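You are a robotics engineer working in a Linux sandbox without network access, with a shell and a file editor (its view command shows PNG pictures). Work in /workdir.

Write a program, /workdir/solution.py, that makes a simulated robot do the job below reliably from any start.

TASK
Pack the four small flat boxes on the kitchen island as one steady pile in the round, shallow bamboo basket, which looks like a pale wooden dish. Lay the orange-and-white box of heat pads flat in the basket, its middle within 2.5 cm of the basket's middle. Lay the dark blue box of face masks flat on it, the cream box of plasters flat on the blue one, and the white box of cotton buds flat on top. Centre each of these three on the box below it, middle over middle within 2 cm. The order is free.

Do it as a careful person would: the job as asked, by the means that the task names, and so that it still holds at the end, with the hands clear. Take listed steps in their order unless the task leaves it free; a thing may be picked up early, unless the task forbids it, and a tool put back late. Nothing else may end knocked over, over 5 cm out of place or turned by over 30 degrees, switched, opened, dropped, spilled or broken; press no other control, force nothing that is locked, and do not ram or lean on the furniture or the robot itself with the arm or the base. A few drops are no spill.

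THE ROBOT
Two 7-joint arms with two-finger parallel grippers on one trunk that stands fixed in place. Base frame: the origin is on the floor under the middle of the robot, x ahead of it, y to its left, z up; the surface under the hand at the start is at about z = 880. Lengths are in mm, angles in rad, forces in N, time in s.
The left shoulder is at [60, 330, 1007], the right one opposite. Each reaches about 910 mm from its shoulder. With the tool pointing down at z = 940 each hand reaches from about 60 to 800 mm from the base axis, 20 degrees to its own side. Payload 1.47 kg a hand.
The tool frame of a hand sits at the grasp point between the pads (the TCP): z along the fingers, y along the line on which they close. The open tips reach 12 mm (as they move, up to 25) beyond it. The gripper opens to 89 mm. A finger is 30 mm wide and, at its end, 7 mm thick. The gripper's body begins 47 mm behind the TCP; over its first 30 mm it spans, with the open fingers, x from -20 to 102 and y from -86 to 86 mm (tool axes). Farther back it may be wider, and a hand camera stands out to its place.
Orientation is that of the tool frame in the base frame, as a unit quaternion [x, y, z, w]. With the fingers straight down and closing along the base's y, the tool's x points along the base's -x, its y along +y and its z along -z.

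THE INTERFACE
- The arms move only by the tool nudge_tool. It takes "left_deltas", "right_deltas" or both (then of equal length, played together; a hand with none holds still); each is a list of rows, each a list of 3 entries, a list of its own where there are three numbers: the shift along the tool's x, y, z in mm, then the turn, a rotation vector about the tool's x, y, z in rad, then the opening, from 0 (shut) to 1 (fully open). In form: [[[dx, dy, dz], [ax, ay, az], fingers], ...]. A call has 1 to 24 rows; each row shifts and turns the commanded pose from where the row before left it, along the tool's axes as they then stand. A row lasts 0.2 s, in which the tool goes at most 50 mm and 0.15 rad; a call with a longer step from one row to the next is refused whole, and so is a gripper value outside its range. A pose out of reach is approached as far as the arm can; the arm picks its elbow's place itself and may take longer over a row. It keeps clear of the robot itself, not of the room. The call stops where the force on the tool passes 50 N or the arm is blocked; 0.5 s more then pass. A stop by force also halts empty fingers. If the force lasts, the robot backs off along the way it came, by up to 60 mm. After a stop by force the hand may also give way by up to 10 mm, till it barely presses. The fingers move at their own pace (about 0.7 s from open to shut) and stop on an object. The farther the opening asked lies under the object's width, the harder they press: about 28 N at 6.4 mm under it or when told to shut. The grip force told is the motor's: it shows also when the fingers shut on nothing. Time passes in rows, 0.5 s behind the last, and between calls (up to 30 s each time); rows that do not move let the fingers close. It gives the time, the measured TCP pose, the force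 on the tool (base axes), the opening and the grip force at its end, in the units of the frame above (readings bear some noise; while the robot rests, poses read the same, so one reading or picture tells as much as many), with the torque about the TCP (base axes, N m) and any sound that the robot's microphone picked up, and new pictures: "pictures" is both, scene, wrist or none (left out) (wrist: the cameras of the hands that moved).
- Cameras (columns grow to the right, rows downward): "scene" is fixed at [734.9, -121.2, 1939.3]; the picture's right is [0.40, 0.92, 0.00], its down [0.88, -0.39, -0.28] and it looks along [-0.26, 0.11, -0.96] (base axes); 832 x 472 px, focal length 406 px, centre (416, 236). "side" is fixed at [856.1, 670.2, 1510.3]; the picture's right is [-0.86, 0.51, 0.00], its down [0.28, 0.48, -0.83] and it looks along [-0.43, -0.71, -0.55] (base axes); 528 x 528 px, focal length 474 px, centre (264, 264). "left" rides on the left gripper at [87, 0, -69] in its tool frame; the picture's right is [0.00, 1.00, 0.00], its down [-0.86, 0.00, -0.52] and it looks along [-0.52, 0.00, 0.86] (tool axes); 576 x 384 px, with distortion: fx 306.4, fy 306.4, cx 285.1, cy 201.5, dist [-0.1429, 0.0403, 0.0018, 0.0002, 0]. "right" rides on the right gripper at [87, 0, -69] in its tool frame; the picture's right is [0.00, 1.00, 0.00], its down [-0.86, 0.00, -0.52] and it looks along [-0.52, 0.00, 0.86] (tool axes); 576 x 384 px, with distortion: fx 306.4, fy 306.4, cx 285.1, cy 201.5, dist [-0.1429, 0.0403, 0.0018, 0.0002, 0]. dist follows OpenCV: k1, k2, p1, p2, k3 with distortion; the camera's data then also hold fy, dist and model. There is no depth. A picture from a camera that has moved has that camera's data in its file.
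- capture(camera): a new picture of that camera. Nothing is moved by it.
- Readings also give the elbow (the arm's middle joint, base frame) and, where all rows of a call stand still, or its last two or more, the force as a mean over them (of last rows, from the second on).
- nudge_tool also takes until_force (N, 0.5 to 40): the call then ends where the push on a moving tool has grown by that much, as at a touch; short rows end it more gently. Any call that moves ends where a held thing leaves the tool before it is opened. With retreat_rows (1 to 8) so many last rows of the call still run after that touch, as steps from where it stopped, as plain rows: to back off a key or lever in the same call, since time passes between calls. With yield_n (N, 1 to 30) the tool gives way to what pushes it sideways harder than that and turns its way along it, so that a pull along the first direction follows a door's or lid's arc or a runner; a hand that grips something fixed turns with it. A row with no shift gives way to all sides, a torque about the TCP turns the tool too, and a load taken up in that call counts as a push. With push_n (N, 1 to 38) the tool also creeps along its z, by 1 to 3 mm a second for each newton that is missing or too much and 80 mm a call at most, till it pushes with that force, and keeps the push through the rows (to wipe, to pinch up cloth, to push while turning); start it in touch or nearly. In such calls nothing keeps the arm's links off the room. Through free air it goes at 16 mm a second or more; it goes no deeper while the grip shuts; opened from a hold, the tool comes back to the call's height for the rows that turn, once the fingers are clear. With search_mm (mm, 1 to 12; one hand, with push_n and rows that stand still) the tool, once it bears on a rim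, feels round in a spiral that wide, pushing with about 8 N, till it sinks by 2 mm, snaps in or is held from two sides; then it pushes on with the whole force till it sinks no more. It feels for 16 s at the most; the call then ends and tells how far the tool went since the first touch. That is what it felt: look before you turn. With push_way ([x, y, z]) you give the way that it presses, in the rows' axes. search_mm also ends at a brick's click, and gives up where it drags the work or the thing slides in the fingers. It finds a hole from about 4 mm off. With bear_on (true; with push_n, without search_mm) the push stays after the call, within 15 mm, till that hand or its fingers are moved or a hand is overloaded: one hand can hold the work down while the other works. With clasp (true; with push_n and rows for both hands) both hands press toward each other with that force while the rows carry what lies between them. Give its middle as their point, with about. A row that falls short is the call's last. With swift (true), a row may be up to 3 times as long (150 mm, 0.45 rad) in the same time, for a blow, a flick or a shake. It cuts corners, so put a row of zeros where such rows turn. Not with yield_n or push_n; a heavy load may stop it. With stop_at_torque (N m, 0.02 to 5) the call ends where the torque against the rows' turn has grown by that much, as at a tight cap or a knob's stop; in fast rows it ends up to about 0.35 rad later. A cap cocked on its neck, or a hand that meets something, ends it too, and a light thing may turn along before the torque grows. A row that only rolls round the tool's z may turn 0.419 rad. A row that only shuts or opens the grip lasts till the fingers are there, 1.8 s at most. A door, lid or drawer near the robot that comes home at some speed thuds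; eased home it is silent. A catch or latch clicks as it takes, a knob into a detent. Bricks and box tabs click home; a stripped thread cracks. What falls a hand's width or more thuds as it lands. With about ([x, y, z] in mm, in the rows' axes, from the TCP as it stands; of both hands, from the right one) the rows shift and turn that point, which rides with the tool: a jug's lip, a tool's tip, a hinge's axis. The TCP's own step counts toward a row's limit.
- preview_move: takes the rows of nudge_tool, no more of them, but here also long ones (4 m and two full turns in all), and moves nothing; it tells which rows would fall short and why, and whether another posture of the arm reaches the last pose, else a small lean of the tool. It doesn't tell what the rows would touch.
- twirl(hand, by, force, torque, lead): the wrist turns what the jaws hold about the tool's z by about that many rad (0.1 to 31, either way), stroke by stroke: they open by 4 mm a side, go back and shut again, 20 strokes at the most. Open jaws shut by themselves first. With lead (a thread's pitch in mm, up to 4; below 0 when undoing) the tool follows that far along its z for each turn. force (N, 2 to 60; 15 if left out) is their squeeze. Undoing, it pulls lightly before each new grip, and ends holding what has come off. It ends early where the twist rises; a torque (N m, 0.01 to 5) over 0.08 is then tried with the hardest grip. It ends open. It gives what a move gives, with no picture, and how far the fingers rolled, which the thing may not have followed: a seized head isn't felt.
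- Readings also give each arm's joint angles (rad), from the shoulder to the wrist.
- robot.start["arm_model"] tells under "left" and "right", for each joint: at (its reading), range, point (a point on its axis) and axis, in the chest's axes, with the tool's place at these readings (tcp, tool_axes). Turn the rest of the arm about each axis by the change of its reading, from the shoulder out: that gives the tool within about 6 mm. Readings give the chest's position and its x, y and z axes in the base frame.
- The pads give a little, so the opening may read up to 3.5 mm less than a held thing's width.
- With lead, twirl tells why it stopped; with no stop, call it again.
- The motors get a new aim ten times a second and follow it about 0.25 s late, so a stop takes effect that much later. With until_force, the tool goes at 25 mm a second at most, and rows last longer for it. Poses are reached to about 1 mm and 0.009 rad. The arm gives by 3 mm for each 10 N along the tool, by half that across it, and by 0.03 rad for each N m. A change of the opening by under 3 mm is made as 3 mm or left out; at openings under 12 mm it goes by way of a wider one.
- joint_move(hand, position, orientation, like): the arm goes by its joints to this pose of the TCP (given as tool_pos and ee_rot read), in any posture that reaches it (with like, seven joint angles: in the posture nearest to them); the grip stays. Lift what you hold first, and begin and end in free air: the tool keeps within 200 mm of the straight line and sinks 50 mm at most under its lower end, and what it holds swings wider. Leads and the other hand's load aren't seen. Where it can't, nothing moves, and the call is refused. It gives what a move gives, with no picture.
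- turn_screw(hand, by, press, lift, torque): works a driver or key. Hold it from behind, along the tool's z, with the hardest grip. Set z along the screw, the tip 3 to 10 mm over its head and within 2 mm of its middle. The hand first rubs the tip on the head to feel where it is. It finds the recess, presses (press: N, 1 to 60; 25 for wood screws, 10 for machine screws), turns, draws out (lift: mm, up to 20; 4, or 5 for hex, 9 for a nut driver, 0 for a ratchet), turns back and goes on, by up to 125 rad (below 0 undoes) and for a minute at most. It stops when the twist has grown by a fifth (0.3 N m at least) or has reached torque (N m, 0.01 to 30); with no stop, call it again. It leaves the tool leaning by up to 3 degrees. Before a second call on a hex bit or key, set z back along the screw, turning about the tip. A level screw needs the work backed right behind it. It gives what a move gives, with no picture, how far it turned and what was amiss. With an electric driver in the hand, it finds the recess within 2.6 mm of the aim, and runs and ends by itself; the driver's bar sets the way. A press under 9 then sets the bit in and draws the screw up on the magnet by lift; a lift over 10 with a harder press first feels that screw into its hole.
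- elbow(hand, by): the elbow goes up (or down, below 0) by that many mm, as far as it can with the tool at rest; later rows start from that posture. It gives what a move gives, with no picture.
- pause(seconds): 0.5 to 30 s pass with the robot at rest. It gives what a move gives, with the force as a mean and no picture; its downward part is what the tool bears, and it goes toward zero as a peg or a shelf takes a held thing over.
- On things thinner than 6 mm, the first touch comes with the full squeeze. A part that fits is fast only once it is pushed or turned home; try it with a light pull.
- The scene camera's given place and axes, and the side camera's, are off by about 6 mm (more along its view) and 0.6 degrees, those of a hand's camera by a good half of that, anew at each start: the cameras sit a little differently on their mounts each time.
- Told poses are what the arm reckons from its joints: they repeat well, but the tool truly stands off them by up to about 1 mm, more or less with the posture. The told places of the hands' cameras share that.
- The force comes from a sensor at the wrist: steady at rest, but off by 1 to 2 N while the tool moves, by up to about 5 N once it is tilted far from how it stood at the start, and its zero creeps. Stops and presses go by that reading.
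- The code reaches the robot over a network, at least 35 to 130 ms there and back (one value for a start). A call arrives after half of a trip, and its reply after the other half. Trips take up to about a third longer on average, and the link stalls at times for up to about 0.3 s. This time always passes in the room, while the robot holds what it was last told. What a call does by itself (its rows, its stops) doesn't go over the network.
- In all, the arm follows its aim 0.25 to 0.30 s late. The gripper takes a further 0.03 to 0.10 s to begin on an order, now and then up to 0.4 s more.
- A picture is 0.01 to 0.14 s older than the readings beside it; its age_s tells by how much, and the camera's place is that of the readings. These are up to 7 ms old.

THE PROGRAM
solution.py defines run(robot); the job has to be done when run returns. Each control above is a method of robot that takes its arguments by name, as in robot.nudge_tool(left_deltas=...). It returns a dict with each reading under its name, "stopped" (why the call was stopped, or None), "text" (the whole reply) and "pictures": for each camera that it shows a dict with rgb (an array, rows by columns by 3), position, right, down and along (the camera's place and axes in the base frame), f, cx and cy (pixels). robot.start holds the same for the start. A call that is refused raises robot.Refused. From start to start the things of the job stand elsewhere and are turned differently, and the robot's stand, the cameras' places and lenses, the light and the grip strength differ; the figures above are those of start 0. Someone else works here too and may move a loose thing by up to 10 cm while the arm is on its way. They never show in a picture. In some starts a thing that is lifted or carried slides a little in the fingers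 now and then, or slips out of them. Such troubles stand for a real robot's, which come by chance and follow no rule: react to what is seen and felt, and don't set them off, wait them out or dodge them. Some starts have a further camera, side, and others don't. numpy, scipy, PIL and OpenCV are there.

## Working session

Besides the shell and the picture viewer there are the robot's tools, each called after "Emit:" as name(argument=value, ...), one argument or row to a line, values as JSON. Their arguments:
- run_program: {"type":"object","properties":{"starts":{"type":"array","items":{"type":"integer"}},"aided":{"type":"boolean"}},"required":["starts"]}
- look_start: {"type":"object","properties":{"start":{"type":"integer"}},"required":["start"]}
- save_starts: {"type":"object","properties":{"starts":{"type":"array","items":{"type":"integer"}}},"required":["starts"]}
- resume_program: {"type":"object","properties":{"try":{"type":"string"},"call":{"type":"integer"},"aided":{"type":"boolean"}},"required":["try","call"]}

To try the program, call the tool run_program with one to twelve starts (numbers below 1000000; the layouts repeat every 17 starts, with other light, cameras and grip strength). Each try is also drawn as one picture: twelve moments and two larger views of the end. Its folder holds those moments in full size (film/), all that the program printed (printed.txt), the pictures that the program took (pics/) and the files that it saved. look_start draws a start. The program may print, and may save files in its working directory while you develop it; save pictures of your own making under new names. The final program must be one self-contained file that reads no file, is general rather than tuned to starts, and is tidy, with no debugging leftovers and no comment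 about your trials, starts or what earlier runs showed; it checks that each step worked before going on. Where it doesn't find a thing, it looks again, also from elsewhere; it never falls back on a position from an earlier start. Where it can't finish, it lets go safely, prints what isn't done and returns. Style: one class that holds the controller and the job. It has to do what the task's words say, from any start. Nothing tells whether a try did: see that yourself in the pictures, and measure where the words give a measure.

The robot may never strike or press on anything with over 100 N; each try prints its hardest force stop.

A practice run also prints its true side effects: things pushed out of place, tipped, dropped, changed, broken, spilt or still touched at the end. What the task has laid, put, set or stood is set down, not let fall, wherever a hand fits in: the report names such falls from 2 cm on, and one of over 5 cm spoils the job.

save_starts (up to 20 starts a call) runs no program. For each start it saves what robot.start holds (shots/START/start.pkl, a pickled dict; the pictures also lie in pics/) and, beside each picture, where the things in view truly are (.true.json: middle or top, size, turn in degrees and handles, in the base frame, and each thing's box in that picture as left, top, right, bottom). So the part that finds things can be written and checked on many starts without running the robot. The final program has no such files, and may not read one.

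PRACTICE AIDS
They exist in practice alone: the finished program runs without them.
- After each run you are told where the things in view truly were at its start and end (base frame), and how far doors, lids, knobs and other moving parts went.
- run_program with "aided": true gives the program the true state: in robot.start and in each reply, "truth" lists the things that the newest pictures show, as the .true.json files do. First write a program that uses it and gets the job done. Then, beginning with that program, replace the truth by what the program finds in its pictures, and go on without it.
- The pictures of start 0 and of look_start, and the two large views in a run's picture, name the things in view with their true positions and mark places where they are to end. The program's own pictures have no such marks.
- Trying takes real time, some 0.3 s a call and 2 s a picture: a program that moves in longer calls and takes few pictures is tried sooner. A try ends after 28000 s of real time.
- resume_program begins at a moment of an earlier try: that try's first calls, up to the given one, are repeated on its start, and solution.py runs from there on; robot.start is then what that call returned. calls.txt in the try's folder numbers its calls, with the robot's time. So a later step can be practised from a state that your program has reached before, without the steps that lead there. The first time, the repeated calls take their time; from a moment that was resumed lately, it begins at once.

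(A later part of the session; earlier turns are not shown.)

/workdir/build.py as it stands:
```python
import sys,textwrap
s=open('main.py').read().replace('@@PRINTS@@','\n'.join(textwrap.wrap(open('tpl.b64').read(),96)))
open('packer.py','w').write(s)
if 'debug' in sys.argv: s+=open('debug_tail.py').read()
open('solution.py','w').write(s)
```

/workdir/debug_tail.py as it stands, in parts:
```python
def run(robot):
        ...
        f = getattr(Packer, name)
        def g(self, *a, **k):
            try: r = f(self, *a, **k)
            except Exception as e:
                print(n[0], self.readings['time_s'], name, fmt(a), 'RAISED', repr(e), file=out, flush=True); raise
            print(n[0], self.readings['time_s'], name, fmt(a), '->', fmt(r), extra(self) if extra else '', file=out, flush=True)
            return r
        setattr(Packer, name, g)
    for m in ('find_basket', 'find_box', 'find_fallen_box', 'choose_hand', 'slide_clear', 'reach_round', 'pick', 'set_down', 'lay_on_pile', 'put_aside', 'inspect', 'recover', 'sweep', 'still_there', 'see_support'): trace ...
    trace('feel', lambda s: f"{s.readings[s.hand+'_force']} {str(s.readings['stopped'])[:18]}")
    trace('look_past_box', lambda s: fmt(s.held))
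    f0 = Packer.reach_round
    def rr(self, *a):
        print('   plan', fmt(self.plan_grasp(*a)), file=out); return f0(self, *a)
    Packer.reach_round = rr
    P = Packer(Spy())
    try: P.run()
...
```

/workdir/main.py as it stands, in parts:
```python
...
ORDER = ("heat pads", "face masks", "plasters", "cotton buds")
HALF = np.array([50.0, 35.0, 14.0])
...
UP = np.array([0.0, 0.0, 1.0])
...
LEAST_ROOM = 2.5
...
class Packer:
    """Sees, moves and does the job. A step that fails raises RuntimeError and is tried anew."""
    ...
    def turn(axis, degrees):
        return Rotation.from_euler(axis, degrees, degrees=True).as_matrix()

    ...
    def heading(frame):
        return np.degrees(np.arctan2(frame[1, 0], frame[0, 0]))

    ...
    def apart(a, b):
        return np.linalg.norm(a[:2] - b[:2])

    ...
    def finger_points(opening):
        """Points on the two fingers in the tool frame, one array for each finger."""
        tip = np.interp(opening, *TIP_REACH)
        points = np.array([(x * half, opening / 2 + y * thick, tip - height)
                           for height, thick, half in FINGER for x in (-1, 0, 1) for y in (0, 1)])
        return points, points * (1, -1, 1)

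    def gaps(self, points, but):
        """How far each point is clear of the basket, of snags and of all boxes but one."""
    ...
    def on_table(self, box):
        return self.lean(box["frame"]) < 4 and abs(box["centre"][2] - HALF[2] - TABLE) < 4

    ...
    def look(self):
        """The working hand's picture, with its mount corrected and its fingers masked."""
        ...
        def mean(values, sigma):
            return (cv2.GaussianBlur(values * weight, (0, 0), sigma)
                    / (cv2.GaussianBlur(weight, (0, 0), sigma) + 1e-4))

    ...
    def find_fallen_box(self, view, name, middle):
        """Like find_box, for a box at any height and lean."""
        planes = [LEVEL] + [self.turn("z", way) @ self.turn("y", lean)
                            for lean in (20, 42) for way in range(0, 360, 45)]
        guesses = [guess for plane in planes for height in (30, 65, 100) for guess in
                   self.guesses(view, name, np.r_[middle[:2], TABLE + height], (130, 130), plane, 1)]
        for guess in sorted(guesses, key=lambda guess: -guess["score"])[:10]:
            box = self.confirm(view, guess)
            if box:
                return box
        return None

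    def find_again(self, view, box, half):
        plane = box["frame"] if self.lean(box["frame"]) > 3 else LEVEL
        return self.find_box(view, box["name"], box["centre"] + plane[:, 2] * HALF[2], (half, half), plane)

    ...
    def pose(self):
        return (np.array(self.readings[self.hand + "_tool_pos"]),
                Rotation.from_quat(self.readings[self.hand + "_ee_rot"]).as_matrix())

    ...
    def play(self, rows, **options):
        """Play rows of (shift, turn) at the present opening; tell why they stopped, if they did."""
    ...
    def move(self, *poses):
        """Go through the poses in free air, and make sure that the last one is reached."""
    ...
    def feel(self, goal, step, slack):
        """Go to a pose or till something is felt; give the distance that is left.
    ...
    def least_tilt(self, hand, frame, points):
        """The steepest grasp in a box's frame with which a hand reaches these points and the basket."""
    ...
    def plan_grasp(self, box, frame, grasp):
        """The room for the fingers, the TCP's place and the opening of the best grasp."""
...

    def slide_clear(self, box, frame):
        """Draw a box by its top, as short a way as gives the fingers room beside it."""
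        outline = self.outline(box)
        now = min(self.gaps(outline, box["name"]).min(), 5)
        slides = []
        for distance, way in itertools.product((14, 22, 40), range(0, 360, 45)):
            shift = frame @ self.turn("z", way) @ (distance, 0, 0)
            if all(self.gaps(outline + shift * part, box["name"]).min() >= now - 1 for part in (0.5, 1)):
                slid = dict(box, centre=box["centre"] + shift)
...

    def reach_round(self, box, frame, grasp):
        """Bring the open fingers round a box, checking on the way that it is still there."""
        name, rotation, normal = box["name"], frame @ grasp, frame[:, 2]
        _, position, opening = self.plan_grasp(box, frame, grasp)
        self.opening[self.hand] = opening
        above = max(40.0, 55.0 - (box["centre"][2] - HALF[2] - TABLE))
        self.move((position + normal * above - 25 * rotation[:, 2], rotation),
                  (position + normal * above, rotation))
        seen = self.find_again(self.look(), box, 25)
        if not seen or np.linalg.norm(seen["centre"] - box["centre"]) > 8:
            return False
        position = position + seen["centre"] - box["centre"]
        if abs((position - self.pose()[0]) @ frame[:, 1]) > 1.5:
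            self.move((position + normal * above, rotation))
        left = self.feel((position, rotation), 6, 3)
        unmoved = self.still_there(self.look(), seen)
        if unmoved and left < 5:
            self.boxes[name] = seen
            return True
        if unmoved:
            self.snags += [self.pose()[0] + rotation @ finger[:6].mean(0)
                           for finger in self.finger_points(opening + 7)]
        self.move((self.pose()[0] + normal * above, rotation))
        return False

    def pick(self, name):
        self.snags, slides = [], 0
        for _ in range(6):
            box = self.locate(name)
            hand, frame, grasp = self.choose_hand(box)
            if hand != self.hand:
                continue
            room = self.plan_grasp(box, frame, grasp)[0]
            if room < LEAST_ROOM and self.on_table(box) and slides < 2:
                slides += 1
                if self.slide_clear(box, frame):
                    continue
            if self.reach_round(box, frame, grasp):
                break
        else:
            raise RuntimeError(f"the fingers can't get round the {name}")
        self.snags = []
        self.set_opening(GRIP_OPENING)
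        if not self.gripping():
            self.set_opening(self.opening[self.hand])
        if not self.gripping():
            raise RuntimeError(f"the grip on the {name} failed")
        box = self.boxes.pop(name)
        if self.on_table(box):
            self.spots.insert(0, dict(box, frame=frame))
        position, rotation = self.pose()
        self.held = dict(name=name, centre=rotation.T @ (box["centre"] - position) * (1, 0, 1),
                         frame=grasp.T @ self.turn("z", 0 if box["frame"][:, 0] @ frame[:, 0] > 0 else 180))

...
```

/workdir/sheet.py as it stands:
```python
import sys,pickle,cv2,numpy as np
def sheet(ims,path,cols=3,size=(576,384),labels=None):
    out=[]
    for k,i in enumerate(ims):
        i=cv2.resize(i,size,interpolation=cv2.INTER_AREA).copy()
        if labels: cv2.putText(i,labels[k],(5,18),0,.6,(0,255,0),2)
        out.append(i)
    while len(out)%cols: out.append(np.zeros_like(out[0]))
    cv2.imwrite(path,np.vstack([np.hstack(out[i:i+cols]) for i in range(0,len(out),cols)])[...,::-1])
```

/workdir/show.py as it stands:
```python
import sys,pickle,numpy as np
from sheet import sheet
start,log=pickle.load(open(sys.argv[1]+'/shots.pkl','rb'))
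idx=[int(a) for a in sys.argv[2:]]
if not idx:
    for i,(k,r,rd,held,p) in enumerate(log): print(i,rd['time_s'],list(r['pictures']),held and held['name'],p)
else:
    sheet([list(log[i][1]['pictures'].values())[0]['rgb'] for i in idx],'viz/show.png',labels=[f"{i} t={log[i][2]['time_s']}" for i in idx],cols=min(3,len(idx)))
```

```bash
cd /workdir && python3 show.py runs/017_start11 6 7 8 9 10 11; sed -n 20,40p runs/017_start11/trace.txt | cut -c1-170
```

```text
15 37.2 see_support (R(h45 l0)) RAISED RuntimeError('the heat pads slipped out of the fingers')
15 37.2 lay_on_pile () RAISED RuntimeError('the heat pads slipped out of the fingers')
18 42.4 find_basket (view, [560.0, 0.0, 908.0], (440, 520)) -> [567.5, 50.0, 924.0] 
18 42.4 find_box (view, heat pads, [560.0, 0.0, 908.0], (440, 520)) -> None 
18 42.4 find_box (view, face masks, [560.0, 0.0, 908.0], (440, 520)) -> <face masks [406.6, 166.6, 894.0] h45 l0.0 s0.87> 
18 42.4 find_box (view, plasters, [560.0, 0.0, 908.0], (440, 520)) -> <plasters [694.7, -56.6, 894.0] h46 l0.0 s0.87> 
18 42.4 find_box (view, cotton buds, [560.0, 0.0, 908.0], (440, 520)) -> <cotton buds [817.8, -237.9, 894.0] h45 l0.0 s0.89> 
18 42.4 recover () -> None 
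18 42.4 sweep (heat pads) -> None 
18 42.4 choose_hand (<heat pads [458.2, 85.0, 968.9] h45 l0.3 s0.00>) -> (left, R(h45 l0), R(h0 l0)) 
20 49.4 find_box (view, heat pads, [458.2, 85.0, 982.9], (130, 130), R(h0 l0)) -> None 
20 49.4 find_fallen_box (view, heat pads, [458.2, 85.0, 982.9]) -> <heat pads [448.0, 95.4, 920.4] h54 l44.9 s0.94> 
20 49.4 find_box (view, face masks, [412.9, 154.2, 908.0], (30, 30), R(h0 l0)) -> <face masks [411.1, 157.3, 894.0] h44 l0.0 s0.94> 
20 49.4 choose_hand (<heat pads [448.0, 95.4, 920.4] h54 l44.9 s0.94>) -> (left, R(h54 l45), R(h0 l0)) 
   plan (-11.2, [443.1, 97.9, 925.9], 77.0)
22 58.0 find_box (view, heat pads, [439.2, 99.8, 930.3], (25, 25), R(h54 l45)) -> <heat pads [448.1, 94.2, 922.1] h54 l45.0 s0.90> 
25 61.6 feel (([443.2, 96.6, 927.6], R(h54 l45)), 6, 3) -> 35.1 [0.1, -0.2, 0.0] stopped in row 2 (
26 61.6 still_there (view, <heat pads [448.1, 94.2, 922.1] h54 l45.0 s0.90>) -> True 
27 62.7 reach_round (<heat pads [448.0, 95.4, 920.4] h54 l44.9 s0.94>, R(h54 l45), R(h0 l0)) -> False 
27 62.7 choose_hand (<heat pads [448.0, 95.4, 920.4] h54 l44.9 s0.94>) -> (left, R(h54 l45), R(h0 l0)) 
29 65.2 find_box (view, heat pads, [439.2, 99.8, 930.3], (130, 130), R(h54 l45)) -> <heat pads [451.4, 92.0, 922.8] h55 l50.4 s0.96> 
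```

View /workdir/viz/show.png

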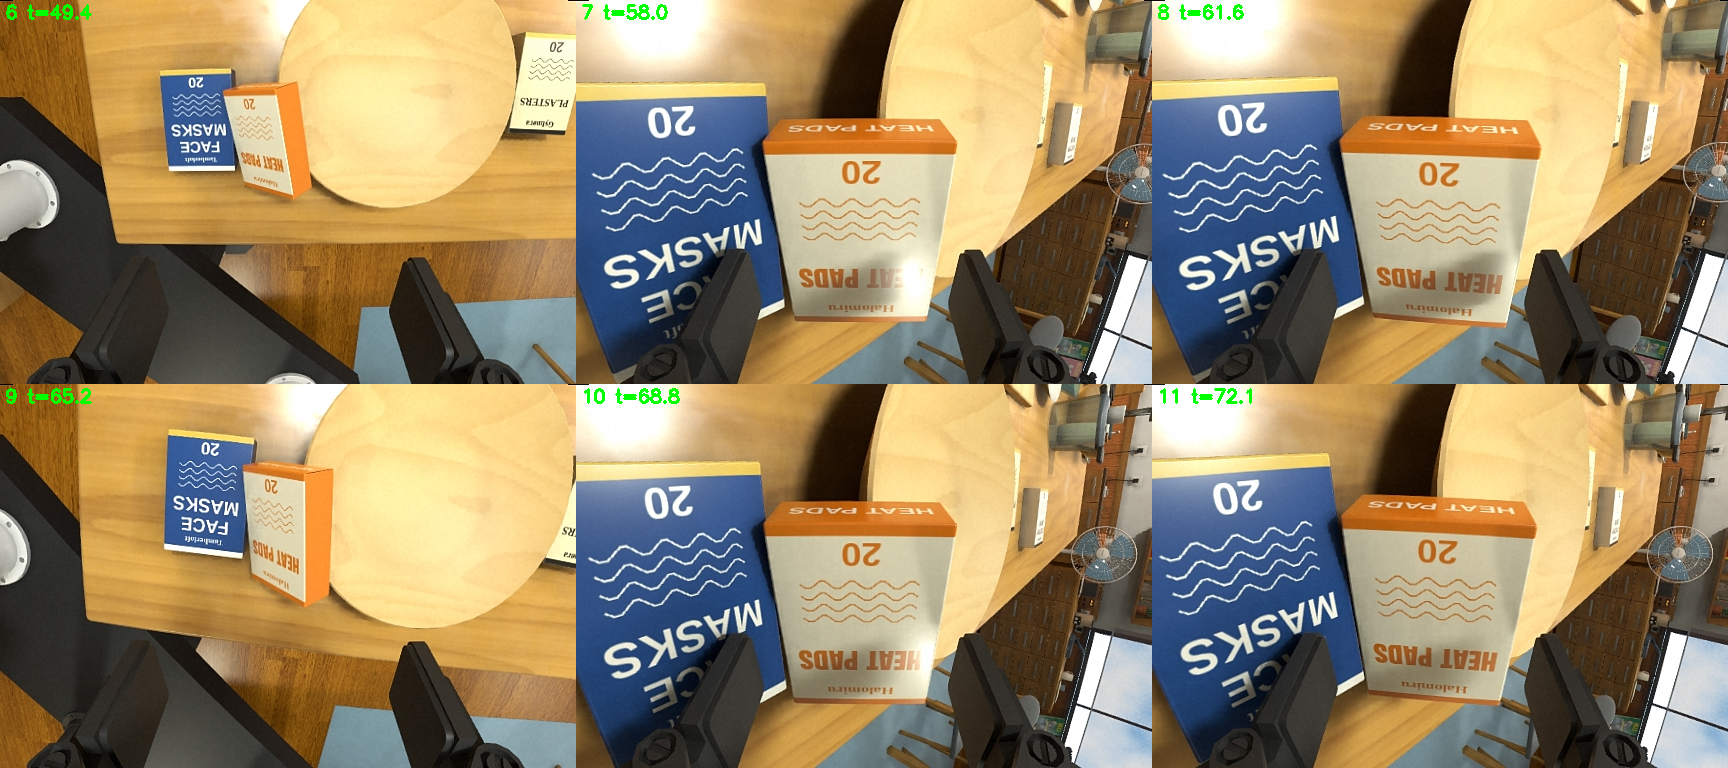

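```bash
cd /workdir && python3 - <<'E'
s=open('main.py').read()
a=s.index('    def slide_clear('); b=s.index('    def reach_round(')
s=s[:a]+'''    def plan_slides(self, box, wanted, frame):
        """Ways to slide a box, within its own footprint, that give the fingers room at the wanted box."""
        name, outline = box["name"], self.outline(box)
        now = min(self.gaps(outline, name).min(), 5)
        level, slides = self.turn("z", self.heading(frame)), []
        for along, across in itertools.product((0, -20, 20, -40, 40), (0, -14, 14, -27, 27)):
            shift = box["frame"] @ (along, across, 0) * (1, 1, 0)
            grasp = self.least_tilt(self.hand, level, box["centre"] + UP * 70 + [[0], [1]] * shift)
            free = all(self.gaps(outline + shift * part, name).min() >= now - 1 for part in (0.5, 1))
            if free and grasp is not None:
                self.boxes[name] = dict(box, centre=box["centre"] + shift)
                room, position, _ = self.plan_grasp(self.boxes[wanted], frame, grasp)
                merit = room - 0.15 * np.linalg.norm(shift) - 0.3 * position[2] + (name == wanted)
                slides.append((merit, room, box, shift, level @ grasp))
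        self.boxes[name] = box
        return slides

    def make_room(self, wanted, frame, room):
        """Draw a box, or its neighbour, aside by its top; tell whether there was a way to."""
        near = [box for box in self.boxes.values() if self.on_table(box)
                and self.apart(box["centre"], wanted["centre"]) < 130]
        slides = [slide for box in near for slide in self.plan_slides(box, wanted["name"], frame)
                  if slide[1] > min(room + 4, LEAST_ROOM)]
        if not slides:
            return False
        box, shift, rotation = max(slides, key=lambda slide: (slide[1] > LEAST_ROOM, slide[0]))[2:]
        tips = np.vstack(self.finger_points(35)) @ rotation.T
        lowest = tips[tips[:, 2] < tips[:, 2].min() + 1].mean(0)
        contact = box["centre"] + UP * HALF[2] - lowest
        self.opening[self.hand] = 35
        self.move((contact + UP * 55, rotation))
        seen = self.find_again(self.look(), box, 20)
        if seen and self.apart(seen["centre"], box["centre"]) < 10:
            if self.feel((contact - UP * 6, rotation), 3, 11) < 12:
                count = int(np.linalg.norm(shift) / 4) + 1
                rows = [np.zeros((2, 3))] * 2 + [(rotation.T @ shift / count, np.zeros(3))] * count
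                self.play(rows, push_n=3.5, push_way=(rotation.T @ -UP).tolist())
                self.boxes[box["name"]] = dict(box, centre=box["centre"] + shift)
        self.play(self.rows([(self.pose()[0] + UP * 30, rotation)], 15))
        return True

'''+s[b:]
def rep(a,b):
    global s
    assert s.count(a)==1,(s.count(a),a)
    s=s.replace(a,b)
rep('''            if room < LEAST_ROOM and self.on_table(box) and slides < 2:
                slides += 1
                if self.slide_clear(box, frame):
                    continue
            if self.reach_round(box, frame, grasp):
                break
''','''            if room < LEAST_ROOM and slides < 2 and self.make_room(box, frame, room):
                slides += 1
            elif self.reach_round(box, frame, grasp):
                break
''')
rep('''self.move((contact + UP * 55, rotation))''','''self.move((contact + UP * 40, rotation))''')
rep('''for lean in (20, 42) for way''','''for lean in (20, 45) for way''')
open('main.py','w').write(s)
t=open('debug_tail.py').read().replace("'slide_clear'","'make_room'"); open('debug_tail.py','w').write(t)
t=open('events.py').read().replace("slide_clear","make_room"); open('events.py','w').write(t)
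E
cat > inject2_tail.py <<'E'


_run = run
def run(robot):
    import os, re
    seed = int(re.search(r'start(\d+)', os.getcwd()).group(1))
    rng = np.random.default_rng(seed + 1000)
    k = int(rng.choice(KS)); want = rng.uniform(*RANGE)
    state = dict(done=False, P=None)
    init = Packer.__init__
    def new_init(self, r): init(self, r); state['P'] = self
    Packer.__init__ = new_init
    step = Packer.step
    def new_step(self):
        return step(self) or len(self.pile) > k
    Packer.step = new_step
    class Inj:
        Refused = robot.Refused
        start = robot.start
        def __getattr__(s, name):
            f = getattr(robot, name)
            if name != 'nudge_tool': return f
            def call(**kw):
                P = state['P']
                if not state['done'] and P.held and P.held['name'] == ORDER[k]:
                    state['done'] = True
                    key = P.hand + '_deltas'; rows = kw[key]; z = [0, 0, 0]
                    pos, rot = P.pose(); p = pos.copy(); cut = len(rows) - 1
                    for i, row in enumerate(rows):
                        p = p + rot @ row[0]; rot = rot @ Rotation.from_rotvec(row[1]).as_matrix()
                        if P.apart(p, pos) > want: cut = i; break
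                    rows2 = rows[:cut] + [[r[0], r[1], 80 / 88.7] for r in rows[cut:cut + 2]] + [[z, z, 80 / 88.7]]
                    f(**dict(kw, **{key: rows2}))
                    r = f(pictures='none', **{key: [[z, z, rows[0][2]]]})
                    print('INJECT', ORDER[k], 'after %.0f mm' % P.apart(p, pos), 'from basket %.0f' % P.apart(p, P.basket))
                    return r
                return f(**kw)
            return call
    _run(Inj())
E
python3 build.py debug && cat inject2_tail.py >> solution.py && echo "KS, RANGE = [0], (30, 130)" >> solution.py
```

```text
(no output)
```

Emit:
run_program(
  starts=[11,5,13,14,1,4,7,8,9,10,0,16],
  aided=true,
)

```text
start 11: the program ran to its end; ended at 92 s after 48 calls; force stops 0; side effects: none; picture: runs/019_start11/film.png
truly, at the start (base frame, mm): heat pads box middle [265.0, 151.0, 894.0], turned 135.0 degrees; fruit basket top [569.0, 40.0, 885.0], turned -44.0 degrees; face masks box middle [412.0, 155.0, 894.0], turned 135.0 degrees; plasters box middle [694.0, -67.0, 894.0], turned 135.0 degrees; cotton buds box middle [815.0, -249.0, 894.0], turned 135.0 degrees; bamboo basket middle [569.0, 40.0, 904.0], turned -44.0 degrees; mandarin peel middle [565.0, 325.0, 884.0], turned 135.0 degrees; carrot top middle [619.0, 272.0, 894.0], turned 175.0 degrees; cabbage core middle [671.0, 220.0, 896.0], turned -145.0 degrees; utensil top drawer middle [481.0, 71.0, 748.0], slid to 0.0 (shut 0.0, open 276.0)
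truly, at the end (base frame, mm): heat pads box middle [570.0, 42.0, 899.0], turned 135.0 degrees; fruit basket top [569.0, 40.0, 885.0], turned -44.0 degrees; face masks box middle [413.0, 155.0, 894.0], turned 135.0 degrees; plasters box middle [694.0, -67.0, 894.0], turned 135.0 degrees; cotton buds box middle [815.0, -249.0, 894.0], turned 135.0 degrees; bamboo basket middle [569.0, 40.0, 904.0], turned -44.0 degrees; cabbage core middle [671.0, 220.0, 896.0], turned -145.0 degrees; radish grating dish middle [778.0, 92.0, 892.0], turned 135.0 degrees; carrot top middle [619.0, 272.0, 894.0], turned 175.0 degrees; wooden pestle middle [742.0, 219.0, 891.0], turned 143.0 degrees; utensil top drawer middle [481.0, 71.0, 748.0], slid to 0.0 (shut 0.0, open 276.0); mandarin peel middle [565.0, 325.0, 884.0], turned 135.0 degrees; pickling cucumber middle [903.0, 46.0, 903.0], turned 127.0 degrees; wooden board middle [909.0, 39.0, 886.0], turned 135.0 degrees; pickling cucumber middle [935.0, 14.0, 903.0], turned 135.0 degrees; pickling weight middle [873.0, 251.0, 942.0], turned 135.0 degrees
truly, parts that move: utensil top drawer slides from 0 (shut) to 276 (open) mm: 0 at the start, 0 to 0 on the way, 0 at the end
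INJECT heat pads after 66 mm from basket 229
Setback: the heat pads slipped out of the fingers.
Done: the four boxes are piled in the basket.

start 5: the program ran to its end; ended at 81 s after 44 calls; force stops 0; side effects: none; picture: runs/019_start5/film.png
truly, at the start (base frame, mm): heat pads box middle [275.0, 138.0, 894.0], turned 135.0 degrees; fruit basket top [546.0, 41.0, 885.0], turned 40.0 degrees; face masks box middle [349.0, 81.0, 894.0], turned 135.0 degrees; plasters box middle [770.0, -90.0, 894.0], turned 135.0 degrees; cotton buds box middle [693.0, -185.0, 894.0], turned 135.0 degrees; bamboo basket middle [546.0, 41.0, 904.0], turned 40.0 degrees; mandarin peel middle [565.0, 325.0, 884.0], turned 135.0 degrees; carrot top middle [619.0, 272.0, 894.0], turned 175.0 degrees; cabbage core middle [671.0, 220.0, 896.0], turned -145.0 degrees; utensil top drawer middle [481.0, 71.0, 748.0], slid to 0.0 (shut 0.0, open 276.0)
truly, at the end (base frame, mm): heat pads box middle [547.0, 43.0, 899.0], turned 138.0 degrees; fruit basket top [546.0, 41.0, 885.0], turned 41.0 degrees; face masks box middle [435.0, 127.0, 894.0], turned 146.0 degrees; plasters box middle [770.0, -90.0, 894.0], turned 135.0 degrees; cotton buds box middle [693.0, -185.0, 894.0], turned 135.0 degrees; bamboo basket middle [546.0, 41.0, 904.0], turned 41.0 degrees; cabbage core middle [671.0, 220.0, 896.0], turned -145.0 degrees; radish grating dish middle [778.0, 92.0, 892.0], turned 135.0 degrees; carrot top middle [619.0, 272.0, 894.0], turned 175.0 degrees; utensil top drawer middle [481.0, 71.0, 748.0], slid to 0.0 (shut 0.0, open 276.0); wooden pestle middle [742.0, 219.0, 891.0], turned 143.0 degrees; mandarin peel middle [565.0, 325.0, 884.0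], turned 135.0 degrees; pickling cucumber middle [903.0, 46.0, 903.0], turned 127.0 degrees; wooden board middle [909.0, 39.0, 886.0], turned 135.0 degrees; pickling cucumber middle [935.0, 14.0, 903.0], turned 135.0 degrees; pickling weight middle [873.0, 251.0, 942.0], turned 135.0 degrees
truly, parts that move: utensil top drawer slides from 0 (shut) to 276 (open) mm: 0 at the start, 0 to 0 on the way, 0 at the end
INJECT heat pads after 44 mm from basket 245
Setback: the heat pads slipped out of the fingers.
Done: the four boxes are piled in the basket.

start 13: the program ran to its end; ended at 91 s after 45 calls; force stops 0; side effects: none; picture: runs/019_start13/film.png
truly, at the start (base frame, mm): heat pads box middle [310.0, 24.0, 894.0], turned 135.0 degrees; fruit basket top [552.0, -25.0, 885.0], turned -46.0 degrees; face masks box middle [418.0, 87.0, 894.0], turned 135.0 degrees; plasters box middle [754.0, -286.0, 894.0], turned 135.0 degrees; cotton buds box middle [668.0, -214.0, 894.0], turned 135.0 degrees; bamboo basket middle [552.0, -25.0, 904.0], turned -46.0 degrees; mandarin peel middle [565.0, 255.0, 884.0], turned 135.0 degrees; carrot top middle [619.0, 202.0, 894.0], turned 175.0 degrees; cabbage core middle [671.0, 149.0, 896.0], turned -145.0 degrees; utensil top drawer middle [481.0, 0.0, 748.0], slid to 0.0 (shut 0.0, open 276.0)
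truly, at the end (base frame, mm): heat pads box middle [553.0, -23.0, 899.0], turned 135.0 degrees; fruit basket top [552.0, -25.0, 885.0], turned -46.0 degrees; face masks box middle [418.0, 87.0, 894.0], turned 135.0 degrees; plasters box middle [754.0, -286.0, 894.0], turned 135.0 degrees; cotton buds box middle [668.0, -214.0, 894.0], turned 135.0 degrees; bamboo basket middle [552.0, -25.0, 904.0], turned -46.0 degrees; cabbage core middle [671.0, 149.0, 896.0], turned -145.0 degrees; radish grating dish middle [778.0, 21.0, 892.0], turned 135.0 degrees; carrot top middle [619.0, 202.0, 894.0], turned 175.0 degrees; utensil top drawer middle [481.0, 0.0, 748.0], slid to 0.0 (shut 0.0, open 276.0); wooden pestle middle [742.0, 148.0, 891.0], turned 143.0 degrees; mandarin peel middle [565.0, 255.0, 884.0], turned 135.0 degrees; pickling cucumber middle [903.0, -25.0, 903.0], turned 127.0 degrees; wooden board middle [909.0, -32.0, 886.0], turned 135.0 degrees; pickling weight middle [873.0, 180.0, 942.0], turned 135.0 degrees; pickling cucumber middle [935.0, -57.0, 903.0], turned 135.0 degrees
truly, parts that move: utensil top drawer slides from 0 (shut) to 276 (open) mm: 0 at the start, 0 to 0 on the way, 0 at the end
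INJECT heat pads after 118 mm from basket 129
Setback: the heat pads slipped out of the fingers.
Done: the four boxes are piled in the basket.

start 14: the program ran to its end; ended at 83 s after 44 calls; force stops 0; side effects: none; picture: runs/019_start14/film.png
truly, at the start (base frame, mm): heat pads box middle [264.0, 82.0, 894.0], turned 135.0 degrees; fruit basket top [505.0, -25.0, 885.0], turned -47.0 degrees; face masks box middle [363.0, 151.0, 894.0], turned 135.0 degrees; plasters box middle [810.0, -197.0, 894.0], turned 135.0 degrees; cotton buds box middle [639.0, -305.0, 894.0], turned 135.0 degrees; bamboo basket middle [505.0, -25.0, 904.0], turned -47.0 degrees; mandarin peel middle [530.0, 290.0, 884.0], turned 135.0 degrees; carrot top middle [583.0, 237.0, 894.0], turned 175.0 degrees; cabbage core middle [635.0, 185.0, 896.0], turned -145.0 degrees; utensil top drawer middle [446.0, 35.0, 748.0], slid to 0.0 (shut 0.0, open 276.0); wooden pestle middle [707.0, 184.0, 891.0], turned 143.0 degrees
truly, at the end (base frame, mm): heat pads box middle [506.0, -24.0, 899.0], turned 134.0 degrees; fruit basket top [505.0, -25.0, 885.0], turned -47.0 degrees; face masks box middle [364.0, 153.0, 894.0], turned 136.0 degrees; plasters box middle [810.0, -197.0, 894.0], turned 135.0 degrees; cotton buds box middle [639.0, -305.0, 894.0], turned 135.0 degrees; bamboo basket middle [505.0, -25.0, 904.0], turned -47.0 degrees; cabbage core middle [635.0, 185.0, 896.0], turned -145.0 degrees; radish grating dish middle [742.0, 57.0, 892.0], turned 135.0 degrees; utensil top drawer middle [446.0, 35.0, 748.0], slid to 0.0 (shut 0.0, open 276.0); carrot top middle [583.0, 237.0, 894.0], turned 175.0 degrees; wooden pestle middle [707.0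, 184.0, 891.0], turned 143.0 degrees; mandarin peel middle [530.0, 290.0, 884.0], turned 135.0 degrees; pickling cucumber middle [867.0, 10.0, 903.0], turned 127.0 degrees; wooden board middle [873.0, 4.0, 886.0], turned 135.0 degrees; pickling cucumber middle [900.0, -22.0, 903.0], turned 135.0 degrees
truly, parts that move: utensil top drawer slides from 0 (shut) to 276 (open) mm: 0 at the start, 0 to 0 on the way, 0 at the end; utensil second drawer slides from 0 (shut) to 276 (open) mm: 0 at the start, 0 to 0 on the way, 0 at the end
INJECT heat pads after 77 mm from basket 185
Setback: the heat pads slipped out of the fingers.
Done: the four boxes are piled in the basket.

start 1: the program ran to its end; ended at 84 s after 44 calls; force stops 0; side effects: none; picture: runs/019_start1/film.png
truly, at the start (base frame, mm): heat pads box middle [284.0, 123.0, 894.0], turned 135.0 degrees; fruit basket top [489.0, -32.0, 885.0], turned -137.0 degrees; face masks box middle [405.0, 163.0, 894.0], turned 135.0 degrees; plasters box middle [748.0, -158.0, 894.0], turned 135.0 degrees; cotton buds box middle [702.0, -299.0, 894.0], turned 135.0 degrees; bamboo basket middle [489.0, -32.0, 904.0], turned -137.0 degrees; mandarin peel middle [530.0, 290.0, 884.0], turned 135.0 degrees; carrot top middle [583.0, 237.0, 894.0], turned 175.0 degrees; cabbage core middle [635.0, 185.0, 896.0], turned -145.0 degrees; utensil top drawer middle [446.0, 35.0, 748.0], slid to 0.0 (shut 0.0, open 276.0); wooden pestle middle [707.0, 184.0, 891.0], turned 143.0 degrees
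truly, at the end (base frame, mm): heat pads box middle [490.0, -30.0, 899.0], turned 135.0 degrees; fruit basket top [489.0, -32.0, 885.0], turned -137.0 degrees; face masks box middle [405.0, 163.0, 894.0], turned 135.0 degrees; plasters box middle [748.0, -158.0, 894.0], turned 135.0 degrees; cotton buds box middle [702.0, -299.0, 894.0], turned 135.0 degrees; bamboo basket middle [489.0, -32.0, 904.0], turned -137.0 degrees; utensil top drawer middle [446.0, 35.0, 748.0], slid to 0.0 (shut 0.0, open 276.0); cabbage core middle [635.0, 185.0, 896.0], turned -145.0 degrees; radish grating dish middle [742.0, 57.0, 892.0], turned 135.0 degrees; carrot top middle [583.0, 237.0, 894.0], turned 175.0 degrees; wooden pestle middle [707.0, 184.0, 891.0], turned 143.0 degrees; mandarin peel middle [530.0, 290.0, 884.0], turned 135.0 degrees; pickling cucumber middle [867.0, 10.0, 903.0], turned 127.0 degrees
truly, parts that move: utensil top drawer slides from 0 (shut) to 276 (open) mm: 0 at the start, 0 to 0 on the way, 0 at the end; utensil second drawer slides from 0 (shut) to 276 (open) mm: 0 at the start, 0 to 0 on the way, 0 at the end; seasoning top drawer slides from 0 (shut) to 276 (open) mm: 0 at the start, 0 to 0 on the way, 0 at the end
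INJECT heat pads after 97 mm from basket 158
Setback: the heat pads slipped out of the fingers.
Done: the four boxes are piled in the basket.

start 4: the program ran to its end; ended at 85 s after 45 calls; force stops 0; side effects: none; picture: runs/019_start4/film.png
truly, at the start (base frame, mm): heat pads box middle [341.0, 79.0, 894.0], turned 135.0 degrees; fruit basket top [538.0, -101.0, 885.0], turned -66.0 degrees; face masks box middle [441.0, 151.0, 894.0], turned 135.0 degrees; plasters box middle [793.0, -157.0, 894.0], turned 135.0 degrees; cotton buds box middle [677.0, -331.0, 894.0], turned 135.0 degrees; bamboo basket middle [538.0, -101.0, 904.0], turned -66.0 degrees; mandarin peel middle [565.0, 255.0, 884.0], turned 135.0 degrees; carrot top middle [619.0, 202.0, 894.0], turned 175.0 degrees; cabbage core middle [671.0, 149.0, 896.0], turned -145.0 degrees
truly, at the end (base frame, mm): heat pads box middle [538.0, -103.0, 899.0], turned 139.0 degrees; fruit basket top [538.0, -101.0, 885.0], turned -66.0 degrees; face masks box middle [441.0, 151.0, 894.0], turned 135.0 degrees; plasters box middle [793.0, -157.0, 894.0], turned 135.0 degrees; cotton buds box middle [677.0, -331.0, 894.0], turned 135.0 degrees; bamboo basket middle [538.0, -101.0, 904.0], turned -66.0 degrees; cabbage core middle [671.0, 149.0, 896.0], turned -145.0 degrees; radish grating dish middle [778.0, 21.0, 892.0], turned 135.0 degrees; utensil top drawer middle [481.0, 0.0, 748.0], slid to 0.0 (shut 0.0, open 276.0); carrot top middle [619.0, 202.0, 894.0], turned 175.0 degrees; wooden pestle middle [742.0, 148.0, 891.0], turned 143.0 degrees; mandarin peel middle [565.0, 255.0, 884.0], turned 135.0 degrees; pickling cucumber middle [903.0, -25.0, 903.0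], turned 127.0 degrees; wooden board middle [909.0, -32.0, 886.0], turned 135.0 degrees
truly, parts that move: utensil top drawer slides from 0 (shut) to 276 (open) mm: 0 at the start, 0 to 0 on the way, 0 at the end; utensil second drawer slides from 0 (shut) to 276 (open) mm: 0 at the start, 0 to 0 on the way, 0 at the end; seasoning top drawer slides from 0 (shut) to 276 (open) mm: 0 at the start, 0 to 0 on the way, 0 at the end
INJECT heat pads after 40 mm from basket 228
Setback: the heat pads slipped out of the fingers.
Done: the four boxes are piled in the basket.

start 7: the program ran to its end; ended at 94 s after 51 calls; force stops 0; side effects: none; picture: runs/019_start7/film.png
truly, at the start (base frame, mm): heat pads box middle [334.0, 71.0, 894.0], turned 135.0 degrees; fruit basket top [534.0, -74.0, 885.0], turned 140.0 degrees; face masks box middle [400.0, 165.0, 894.0], turned 135.0 degrees; plasters box middle [637.0, -233.0, 894.0], turned 135.0 degrees; cotton buds box middle [723.0, -281.0, 894.0], turned 135.0 degrees; bamboo basket middle [534.0, -74.0, 904.0], turned 140.0 degrees; mandarin peel middle [565.0, 255.0, 884.0], turned 135.0 degrees; carrot top middle [619.0, 202.0, 894.0], turned 175.0 degrees; cabbage core middle [671.0, 149.0, 896.0], turned -145.0 degrees; utensil top drawer middle [481.0, 0.0, 748.0], slid to 0.0 (shut 0.0, open 276.0); wooden pestle middle [742.0, 148.0, 891.0], turned 143.0 degrees
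truly, at the end (base frame, mm): heat pads box middle [535.0, -74.0, 899.0], turned 136.0 degrees; fruit basket top [534.0, -74.0, 885.0], turned 140.0 degrees; face masks box middle [400.0, 165.0, 894.0], turned 135.0 degrees; plasters box middle [637.0, -233.0, 894.0], turned 135.0 degrees; cotton buds box middle [723.0, -281.0, 894.0], turned 135.0 degrees; bamboo basket middle [534.0, -74.0, 904.0], turned 140.0 degrees; cabbage core middle [671.0, 149.0, 896.0], turned -145.0 degrees; radish grating dish middle [778.0, 21.0, 892.0], turned 135.0 degrees; carrot top middle [619.0, 202.0, 894.0], turned 175.0 degrees; wooden pestle middle [742.0, 148.0, 891.0], turned 143.0 degrees; mandarin peel middle [565.0, 255.0, 884.0], turned 135.0 degrees; pickling cucumber middle [903.0, -25.0, 903.0], turned 127.0 degrees
truly, parts that move: utensil top drawer slides from 0 (shut) to 276 (open) mm: 0 at the start, 0 to 0 on the way, 0 at the end; utensil second drawer slides from 0 (shut) to 276 (open) mm: 0 at the start, 0 to 0 on the way, 0 at the end; seasoning top drawer slides from 0 (shut) to 276 (open) mm: 0 at the start, 0 to 0 on the way, 0 at the end
INJECT heat pads after 46 mm from basket 165
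Setback: the heat pads slipped out of the fingers.
Done: the four boxes are piled in the basket.

start 8: the program ran to its end; ended at 510 s after 125 calls; force stops 0; side effects: heat pads boxs was dropped, not set down; heat pads box was let fall 5 cm into its place; picture: runs/019_start8/film.png
truly, at the start (base frame, mm): heat pads box middle [376.0, 98.0, 894.0], turned 135.0 degrees; fruit basket top [552.0, 28.0, 885.0], turned 135.0 degrees; face masks box middle [421.0, 212.0, 894.0], turned 135.0 degrees; plasters box middle [640.0, -261.0, 894.0], turned 135.0 degrees; cotton buds box middle [789.0, -274.0, 894.0], turned 135.0 degrees; mandarin peel middle [530.0, 290.0, 884.0], turned 135.0 degrees; bamboo basket middle [552.0, 28.0, 904.0], turned 135.0 degrees; carrot top middle [583.0, 237.0, 894.0], turned 175.0 degrees; cabbage core middle [635.0, 185.0, 896.0], turned -145.0 degrees; utensil top drawer middle [446.0, 35.0, 748.0], slid to 0.0 (shut 0.0, open 276.0); wooden pestle middle [707.0, 184.0, 891.0], turned 143.0 degrees
truly, at the end (base frame, mm): heat pads box middle [399.0, 108.0, 914.0], turned 138.0 degrees; fruit basket top [552.0, 28.0, 885.0], turned 135.0 degrees; face masks box middle [421.0, 212.0, 894.0], turned 135.0 degrees; plasters box middle [640.0, -261.0, 894.0], turned 135.0 degrees; cotton buds box middle [789.0, -274.0, 894.0], turned 135.0 degrees; mandarin peel middle [530.0, 290.0, 884.0], turned 135.0 degrees; carrot top middle [583.0, 237.0, 894.0], turned 175.0 degrees
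truly, parts that move: utensil top drawer slides from 0 (shut) to 276 (open) mm: 0 at the start, 0 to 0 on the way, 0 at the end; utensil second drawer slides from 0 (shut) to 276 (open) mm: 0 at the start, 0 to 0 on the way, 0 at the end; vacuum keeper lid turns from 0 (shut) to 100 (open) degrees: -0 at the start, -0 to -0 on the way, -0 at the end; seasoning top drawer slides from 0 (shut) to 276 (open) mm: 0 at the start, 0 to 0 on the way, 0 at the end
INJECT heat pads after 63 mm from basket 127
Setback: the heat pads slipped out of the fingers.
Setback: the heat pads aren't where they were.
Setback: the heat pads aren't found.
Setback: the heat pads aren't found.
Setback: the heat pads aren't found.
Setback: the heat pads aren't found.
Not done: heat pads, face masks, plasters, cotton buds

start 9: the program ran to its end; ended at 92 s after 49 calls; force stops 0; side effects: none; picture: runs/019_start9/film.png
truly, at the start (base frame, mm): heat pads box middle [409.0, 132.0, 894.0], turned 135.0 degrees; fruit basket top [557.0, -47.0, 885.0], turned -149.0 degrees; face masks box middle [457.0, 259.0, 894.0], turned 135.0 degrees; plasters box middle [686.0, -249.0, 894.0], turned 135.0 degrees; cotton buds box middle [785.0, -280.0, 894.0], turned 135.0 degrees; bamboo basket middle [557.0, -47.0, 904.0], turned -149.0 degrees; mandarin peel middle [565.0, 255.0, 884.0], turned 135.0 degrees; carrot top middle [619.0, 202.0, 894.0], turned 175.0 degrees; cabbage core middle [671.0, 149.0, 896.0], turned -145.0 degrees
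truly, at the end (base frame, mm): heat pads box middle [561.0, -48.0, 899.0], turned 132.0 degrees; fruit basket top [557.0, -47.0, 885.0], turned -149.0 degrees; face masks box middle [457.0, 259.0, 894.0], turned 135.0 degrees; plasters box middle [686.0, -249.0, 894.0], turned 135.0 degrees; cotton buds box middle [785.0, -280.0, 894.0], turned 135.0 degrees; bamboo basket middle [557.0, -47.0, 904.0], turned -149.0 degrees; cabbage core middle [671.0, 149.0, 896.0], turned -145.0 degrees; radish grating dish middle [778.0, 21.0, 892.0], turned 135.0 degrees; utensil top drawer middle [481.0, 0.0, 748.0], slid to 0.0 (shut 0.0, open 276.0); carrot top middle [619.0, 202.0, 894.0], turned 175.0 degrees; wooden pestle middle [742.0, 148.0, 891.0], turned 143.0 degrees; mandarin peel middle [565.0, 255.0, 884.0], turned 135.0 degrees; pickling cucumber middle [903.0, -25.0, 903.0], turned 127.0 degrees; wooden board middle [909.0, -32.0, 886.0], turned 135.0 degrees; pickling cucumber middle [935.0, -57.0, 903.0], turned 135.0 degrees; pickling weight middle [873.0, 180.0, 942.0], turned 135.0 degrees
truly, parts that move: utensil top drawer slides from 0 (shut) to 276 (open) mm: 0 at the start, 0 to 0 on the way, 0 at the end; utensil second drawer slides from 0 (shut) to 276 (open) mm: 0 at the start, 0 to 0 on the way, 0 at the end
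INJECT heat pads after 46 mm from basket 186
Setback: the heat pads slipped out of the fingers.
Done: the four boxes are piled in the basket.

start 10: the program ran to its end; ended at 86 s after 43 calls; force stops 0; side effects: none; picture: runs/019_start10/film.png
truly, at the start (base frame, mm): heat pads box middle [426.0, 206.0, 894.0], turned 135.0 degrees; fruit basket top [587.0, 6.0, 885.0], turned -141.0 degrees; face masks box middle [463.0, 342.0, 894.0], turned 135.0 degrees; plasters box middle [717.0, -242.0, 894.0], turned 135.0 degrees; cotton buds box middle [700.0, -141.0, 894.0], turned 135.0 degrees; bamboo basket middle [587.0, 6.0, 904.0], turned -141.0 degrees; mandarin peel middle [565.0, 325.0, 884.0], turned 135.0 degrees; carrot top middle [619.0, 272.0, 894.0], turned 175.0 degrees; utensil top drawer middle [481.0, 71.0, 748.0], slid to 0.0 (shut 0.0, open 276.0); cabbage core middle [671.0, 220.0, 896.0], turned -145.0 degrees
truly, at the end (base frame, mm): heat pads box middle [588.0, 6.0, 899.0], turned 131.0 degrees; fruit basket top [587.0, 6.0, 885.0], turned -141.0 degrees; face masks box middle [463.0, 342.0, 894.0], turned 135.0 degrees; plasters box middle [717.0, -242.0, 894.0], turned 135.0 degrees; cotton buds box middle [700.0, -141.0, 894.0], turned 135.0 degrees; bamboo basket middle [587.0, 6.0, 904.0], turned -141.0 degrees; radish grating dish middle [778.0, 92.0, 892.0], turned 135.0 degrees; cabbage core middle [671.0, 220.0, 896.0], turned -145.0 degrees; carrot top middle [619.0, 272.0, 894.0], turned 175.0 degrees; wooden pestle middle [742.0, 219.0, 891.0], turned 143.0 degrees; pickling cucumber middle [903.0, 46.0, 903.0], turned 127.0 degrees; mandarin peel middle [565.0, 325.0, 884.0], turned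 135.0 degrees; wooden board middle [909.0, 39.0, 886.0], turned 135.0 degrees; pickling cucumber middle [935.0, 14.0, 903.0], turned 135.0 degrees; pickling weight middle [873.0, 251.0, 942.0], turned 135.0 degrees
truly, parts that move: utensil top drawer slides from 0 (shut) to 276 (open) mm: 0 at the start, 0 to 0 on the way, 0 at the end; seasoning top drawer slides from 0 (shut) to 276 (open) mm: 0 at the start, 0 to 0 on the way, 0 at the end
INJECT heat pads after 51 mm from basket 205
Setback: the heat pads slipped out of the fingers.
Done: the four boxes are piled in the basket.

start 0: the program ran to its end; ended at 87 s after 45 calls; force stops 0; side effects: none; picture: runs/019_start0/film.png
truly, at the start (base frame, mm): heat pads box middle [426.0, 231.0, 894.0], turned 135.0 degrees; fruit basket top [587.0, -7.0, 885.0], turned 135.0 degrees; face masks box middle [315.0, 124.0, 894.0], turned 135.0 degrees; plasters box middle [745.0, -121.0, 894.0], turned 135.0 degrees; cotton buds box middle [754.0, -346.0, 894.0], turned 135.0 degrees; mandarin peel middle [565.0, 255.0, 884.0], turned 135.0 degrees; carrot top middle [619.0, 202.0, 894.0], turned 175.0 degrees; bamboo basket middle [587.0, -7.0, 904.0], turned 135.0 degrees; cabbage core middle [671.0, 149.0, 896.0], turned -145.0 degrees; utensil top drawer middle [481.0, 0.0, 748.0], slid to 0.0 (shut 0.0, open 276.0)
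truly, at the end (base frame, mm): heat pads box middle [589.0, -6.0, 899.0], turned 136.0 degrees; fruit basket top [587.0, -7.0, 885.0], turned 135.0 degrees; face masks box middle [315.0, 124.0, 894.0], turned 135.0 degrees; plasters box middle [745.0, -121.0, 894.0], turned 135.0 degrees; cotton buds box middle [754.0, -346.0, 894.0], turned 135.0 degrees; bamboo basket middle [587.0, -7.0, 904.0], turned 135.0 degrees; cabbage core middle [671.0, 149.0, 896.0], turned -145.0 degrees; radish grating dish middle [778.0, 21.0, 892.0], turned 135.0 degrees; carrot top middle [619.0, 202.0, 894.0], turned 175.0 degrees; wooden pestle middle [742.0, 148.0, 891.0], turned 143.0 degrees; mandarin peel middle [565.0, 255.0, 884.0], turned 135.0 degrees; pickling cucumber middle [903.0, -25.0, 903.0], turned 127.0 degrees; wooden board middle [909.0, -32.0, 886.0], turned 135.0 degrees; pickling weight middle [873.0, 180.0, 942.0], turned 135.0 degrees; pickling cucumber middle [935.0, -57.0, 903.0], turned 135.0 degrees; ridged mortar middle [750.0, 297.0, 911.0], turned 135.0 degrees
truly, parts that move: utensil top drawer slides from 0 (shut) to 276 (open) mm: 0 at the start, 0 to 0 on the way, 0 at the end
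INJECT heat pads after 86 mm from basket 202
Setback: the heat pads slipped out of the fingers.
Done: the four boxes are piled in the basket.

start 16: the program ran to its end; ended at 82 s after 44 calls; force stops 0; side effects: none; picture: runs/019_start16/film.png
truly, at the start (base frame, mm): heat pads box middle [258.0, 81.0, 894.0], turned 135.0 degrees; fruit basket top [452.0, -15.0, 885.0], turned 50.0 degrees; face masks box middle [354.0, 305.0, 894.0], turned 135.0 degrees; plasters box middle [631.0, -80.0, 894.0], turned 135.0 degrees; cotton buds box middle [676.0, -199.0, 894.0], turned 135.0 degrees; bamboo basket middle [452.0, -15.0, 904.0], turned 50.0 degrees; mandarin peel middle [495.0, 325.0, 884.0], turned 135.0 degrees; carrot top middle [548.0, 272.0, 894.0], turned 175.0 degrees; cabbage core middle [600.0, 220.0, 896.0], turned -145.0 degrees; utensil top drawer middle [410.0, 71.0, 748.0], slid to 0.0 (shut 0.0, open 276.0); wooden pestle middle [672.0, 219.0, 891.0], turned 143.0 degrees
truly, at the end (base frame, mm): heat pads box middle [451.0, -18.0, 899.0], turned 130.0 degrees; fruit basket top [452.0, -15.0, 885.0], turned 50.0 degrees; face masks box middle [354.0, 305.0, 894.0], turned 135.0 degrees; plasters box middle [631.0, -80.0, 894.0], turned 135.0 degrees; cotton buds box middle [676.0, -199.0, 894.0], turned 135.0 degrees; bamboo basket middle [452.0, -15.0, 904.0], turned 50.0 degrees; cabbage core middle [600.0, 220.0, 896.0], turned -145.0 degrees; radish grating dish middle [707.0, 92.0, 892.0], turned 135.0 degrees; carrot top middle [548.0, 272.0, 894.0], turned 175.0 degrees; wooden pestle middle [672.0, 219.0, 891.0], turned 143.0 degrees; mandarin peel middle [495.0, 325.0, 884.0], turned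 135.0 degrees; pickling cucumber middle [832.0, 46.0, 903.0], turned 127.0 degrees
truly, parts that move: utensil top drawer slides from 0 (shut) to 276 (open) mm: 0 at the start, 0 to 0 on the way, 0 at the end; utensil second drawer slides from 0 (shut) to 276 (open) mm: 0 at the start, 0 to 0 on the way, 0 at the end
INJECT heat pads after 71 mm from basket 145
Setback: the heat pads slipped out of the fingers.
Done: the four boxes are piled in the basket.
```

```bash
cd /workdir && wc -l main.py && tail -2 solution.py && python3 events.py 019 | cut -c1-200; grep -h "find_fallen_box" runs/019_*/trace.txt | grep -v None | cut -c1-170; python3 show.py runs/019_start8 | sed -n 7,16p; python3 show.py runs/019_start8 7 8 9 10 11 12
```

```text
1022 main.py
    _run(Inj())
KS, RANGE = [0], (30, 130)
019_start0 heat(-2.1,10.3,1) left 8.4 | ERR@21:'the heat pads slipped out of the fingers')
019_start1 heat(23.5,8.6,1) left 10.3 | ERR@20:'the heat pads slipped out of the fingers')
019_start4 heat(-0.6,13.6,0) left 9.8 | ERR@21:'the heat pads slipped out of the fingers')
019_start5 heat(-1.3,8.0,1) left 10.1 | ERR@21:'the heat pads slipped out of the fingers')
019_start7 heat(-0.7,8.7,1) left 9.7 | MISS:heat@16 ERR@24:'the heat pads slipped out of the fingers')
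019_start8  left  | ERR@20:'the heat pads slipped out of the fingers') fallen:None fallen:None fallen:None fallen:None ERR@31:"the heat pads aren't where they were") fallen:None fallen:None fallen:Non
019_start9 heat(-3.0,10.8,2) left 8.8 | ERR@21:'the heat pads slipped out of the fingers') MISS:heat@31
019_start10 heat(-1.8,9.6,1) left 10.5 | ERR@20:'the heat pads slipped out of the fingers') fallen:<heat pads [470.2, 150.8, 894.0] h40 l0.0 s0.96>
019_start11 heat(-1.2,15.3,0) left 9.9 | MISS:heat@16 ERR@24:'the heat pads slipped out of the fingers') fallen:<heat pads [326.9, 152.4, 909.1] h44 l31.8 s0.95>
019_start13 heat(-2.0,14.1,1) left 9.1 | ERR@21:'the heat pads slipped out of the fingers') fallen:<heat pads [398.9, -1.5, 921.4] h46 l29.7 s0.96>
019_start14 heat(-2.9,9.0,1) left 9.7 | ERR@20:'the heat pads slipped out of the fingers')
019_start16 heat(23.4,8.7,1) left 12.5 | ERR@20:'the heat pads slipped out of the fingers')
27 60.4 find_fallen_box (view, heat pads, [473.9, 147.1, 982.6]) -> <heat pads [470.2, 150.8, 894.0] h40 l0.0 s0.96> 
31 63.9 find_fallen_box (view, heat pads, [388.9, 134.6, 982.2]) -> <heat pads [326.9, 152.4, 909.1] h44 l31.8 s0.95> 
26 58.4 find_fallen_box (view, heat pads, [447.3, 0.0, 983.1]) -> <heat pads [398.9, -1.5, 921.4] h46 l29.7 s0.96> 
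6 41.8 ['left'] None 0
7 51.5 ['scene'] None 0
8 58.1 ['left'] None 0
9 67.3 ['left'] None 0
10 77.8 ['left'] None 0
11 87.3 ['left'] None 0
12 98.7 ['scene'] None 0
13 98.7 ['side'] None 0
14 106.8 ['left'] None 0
15 114.0 ['right'] None 0
```

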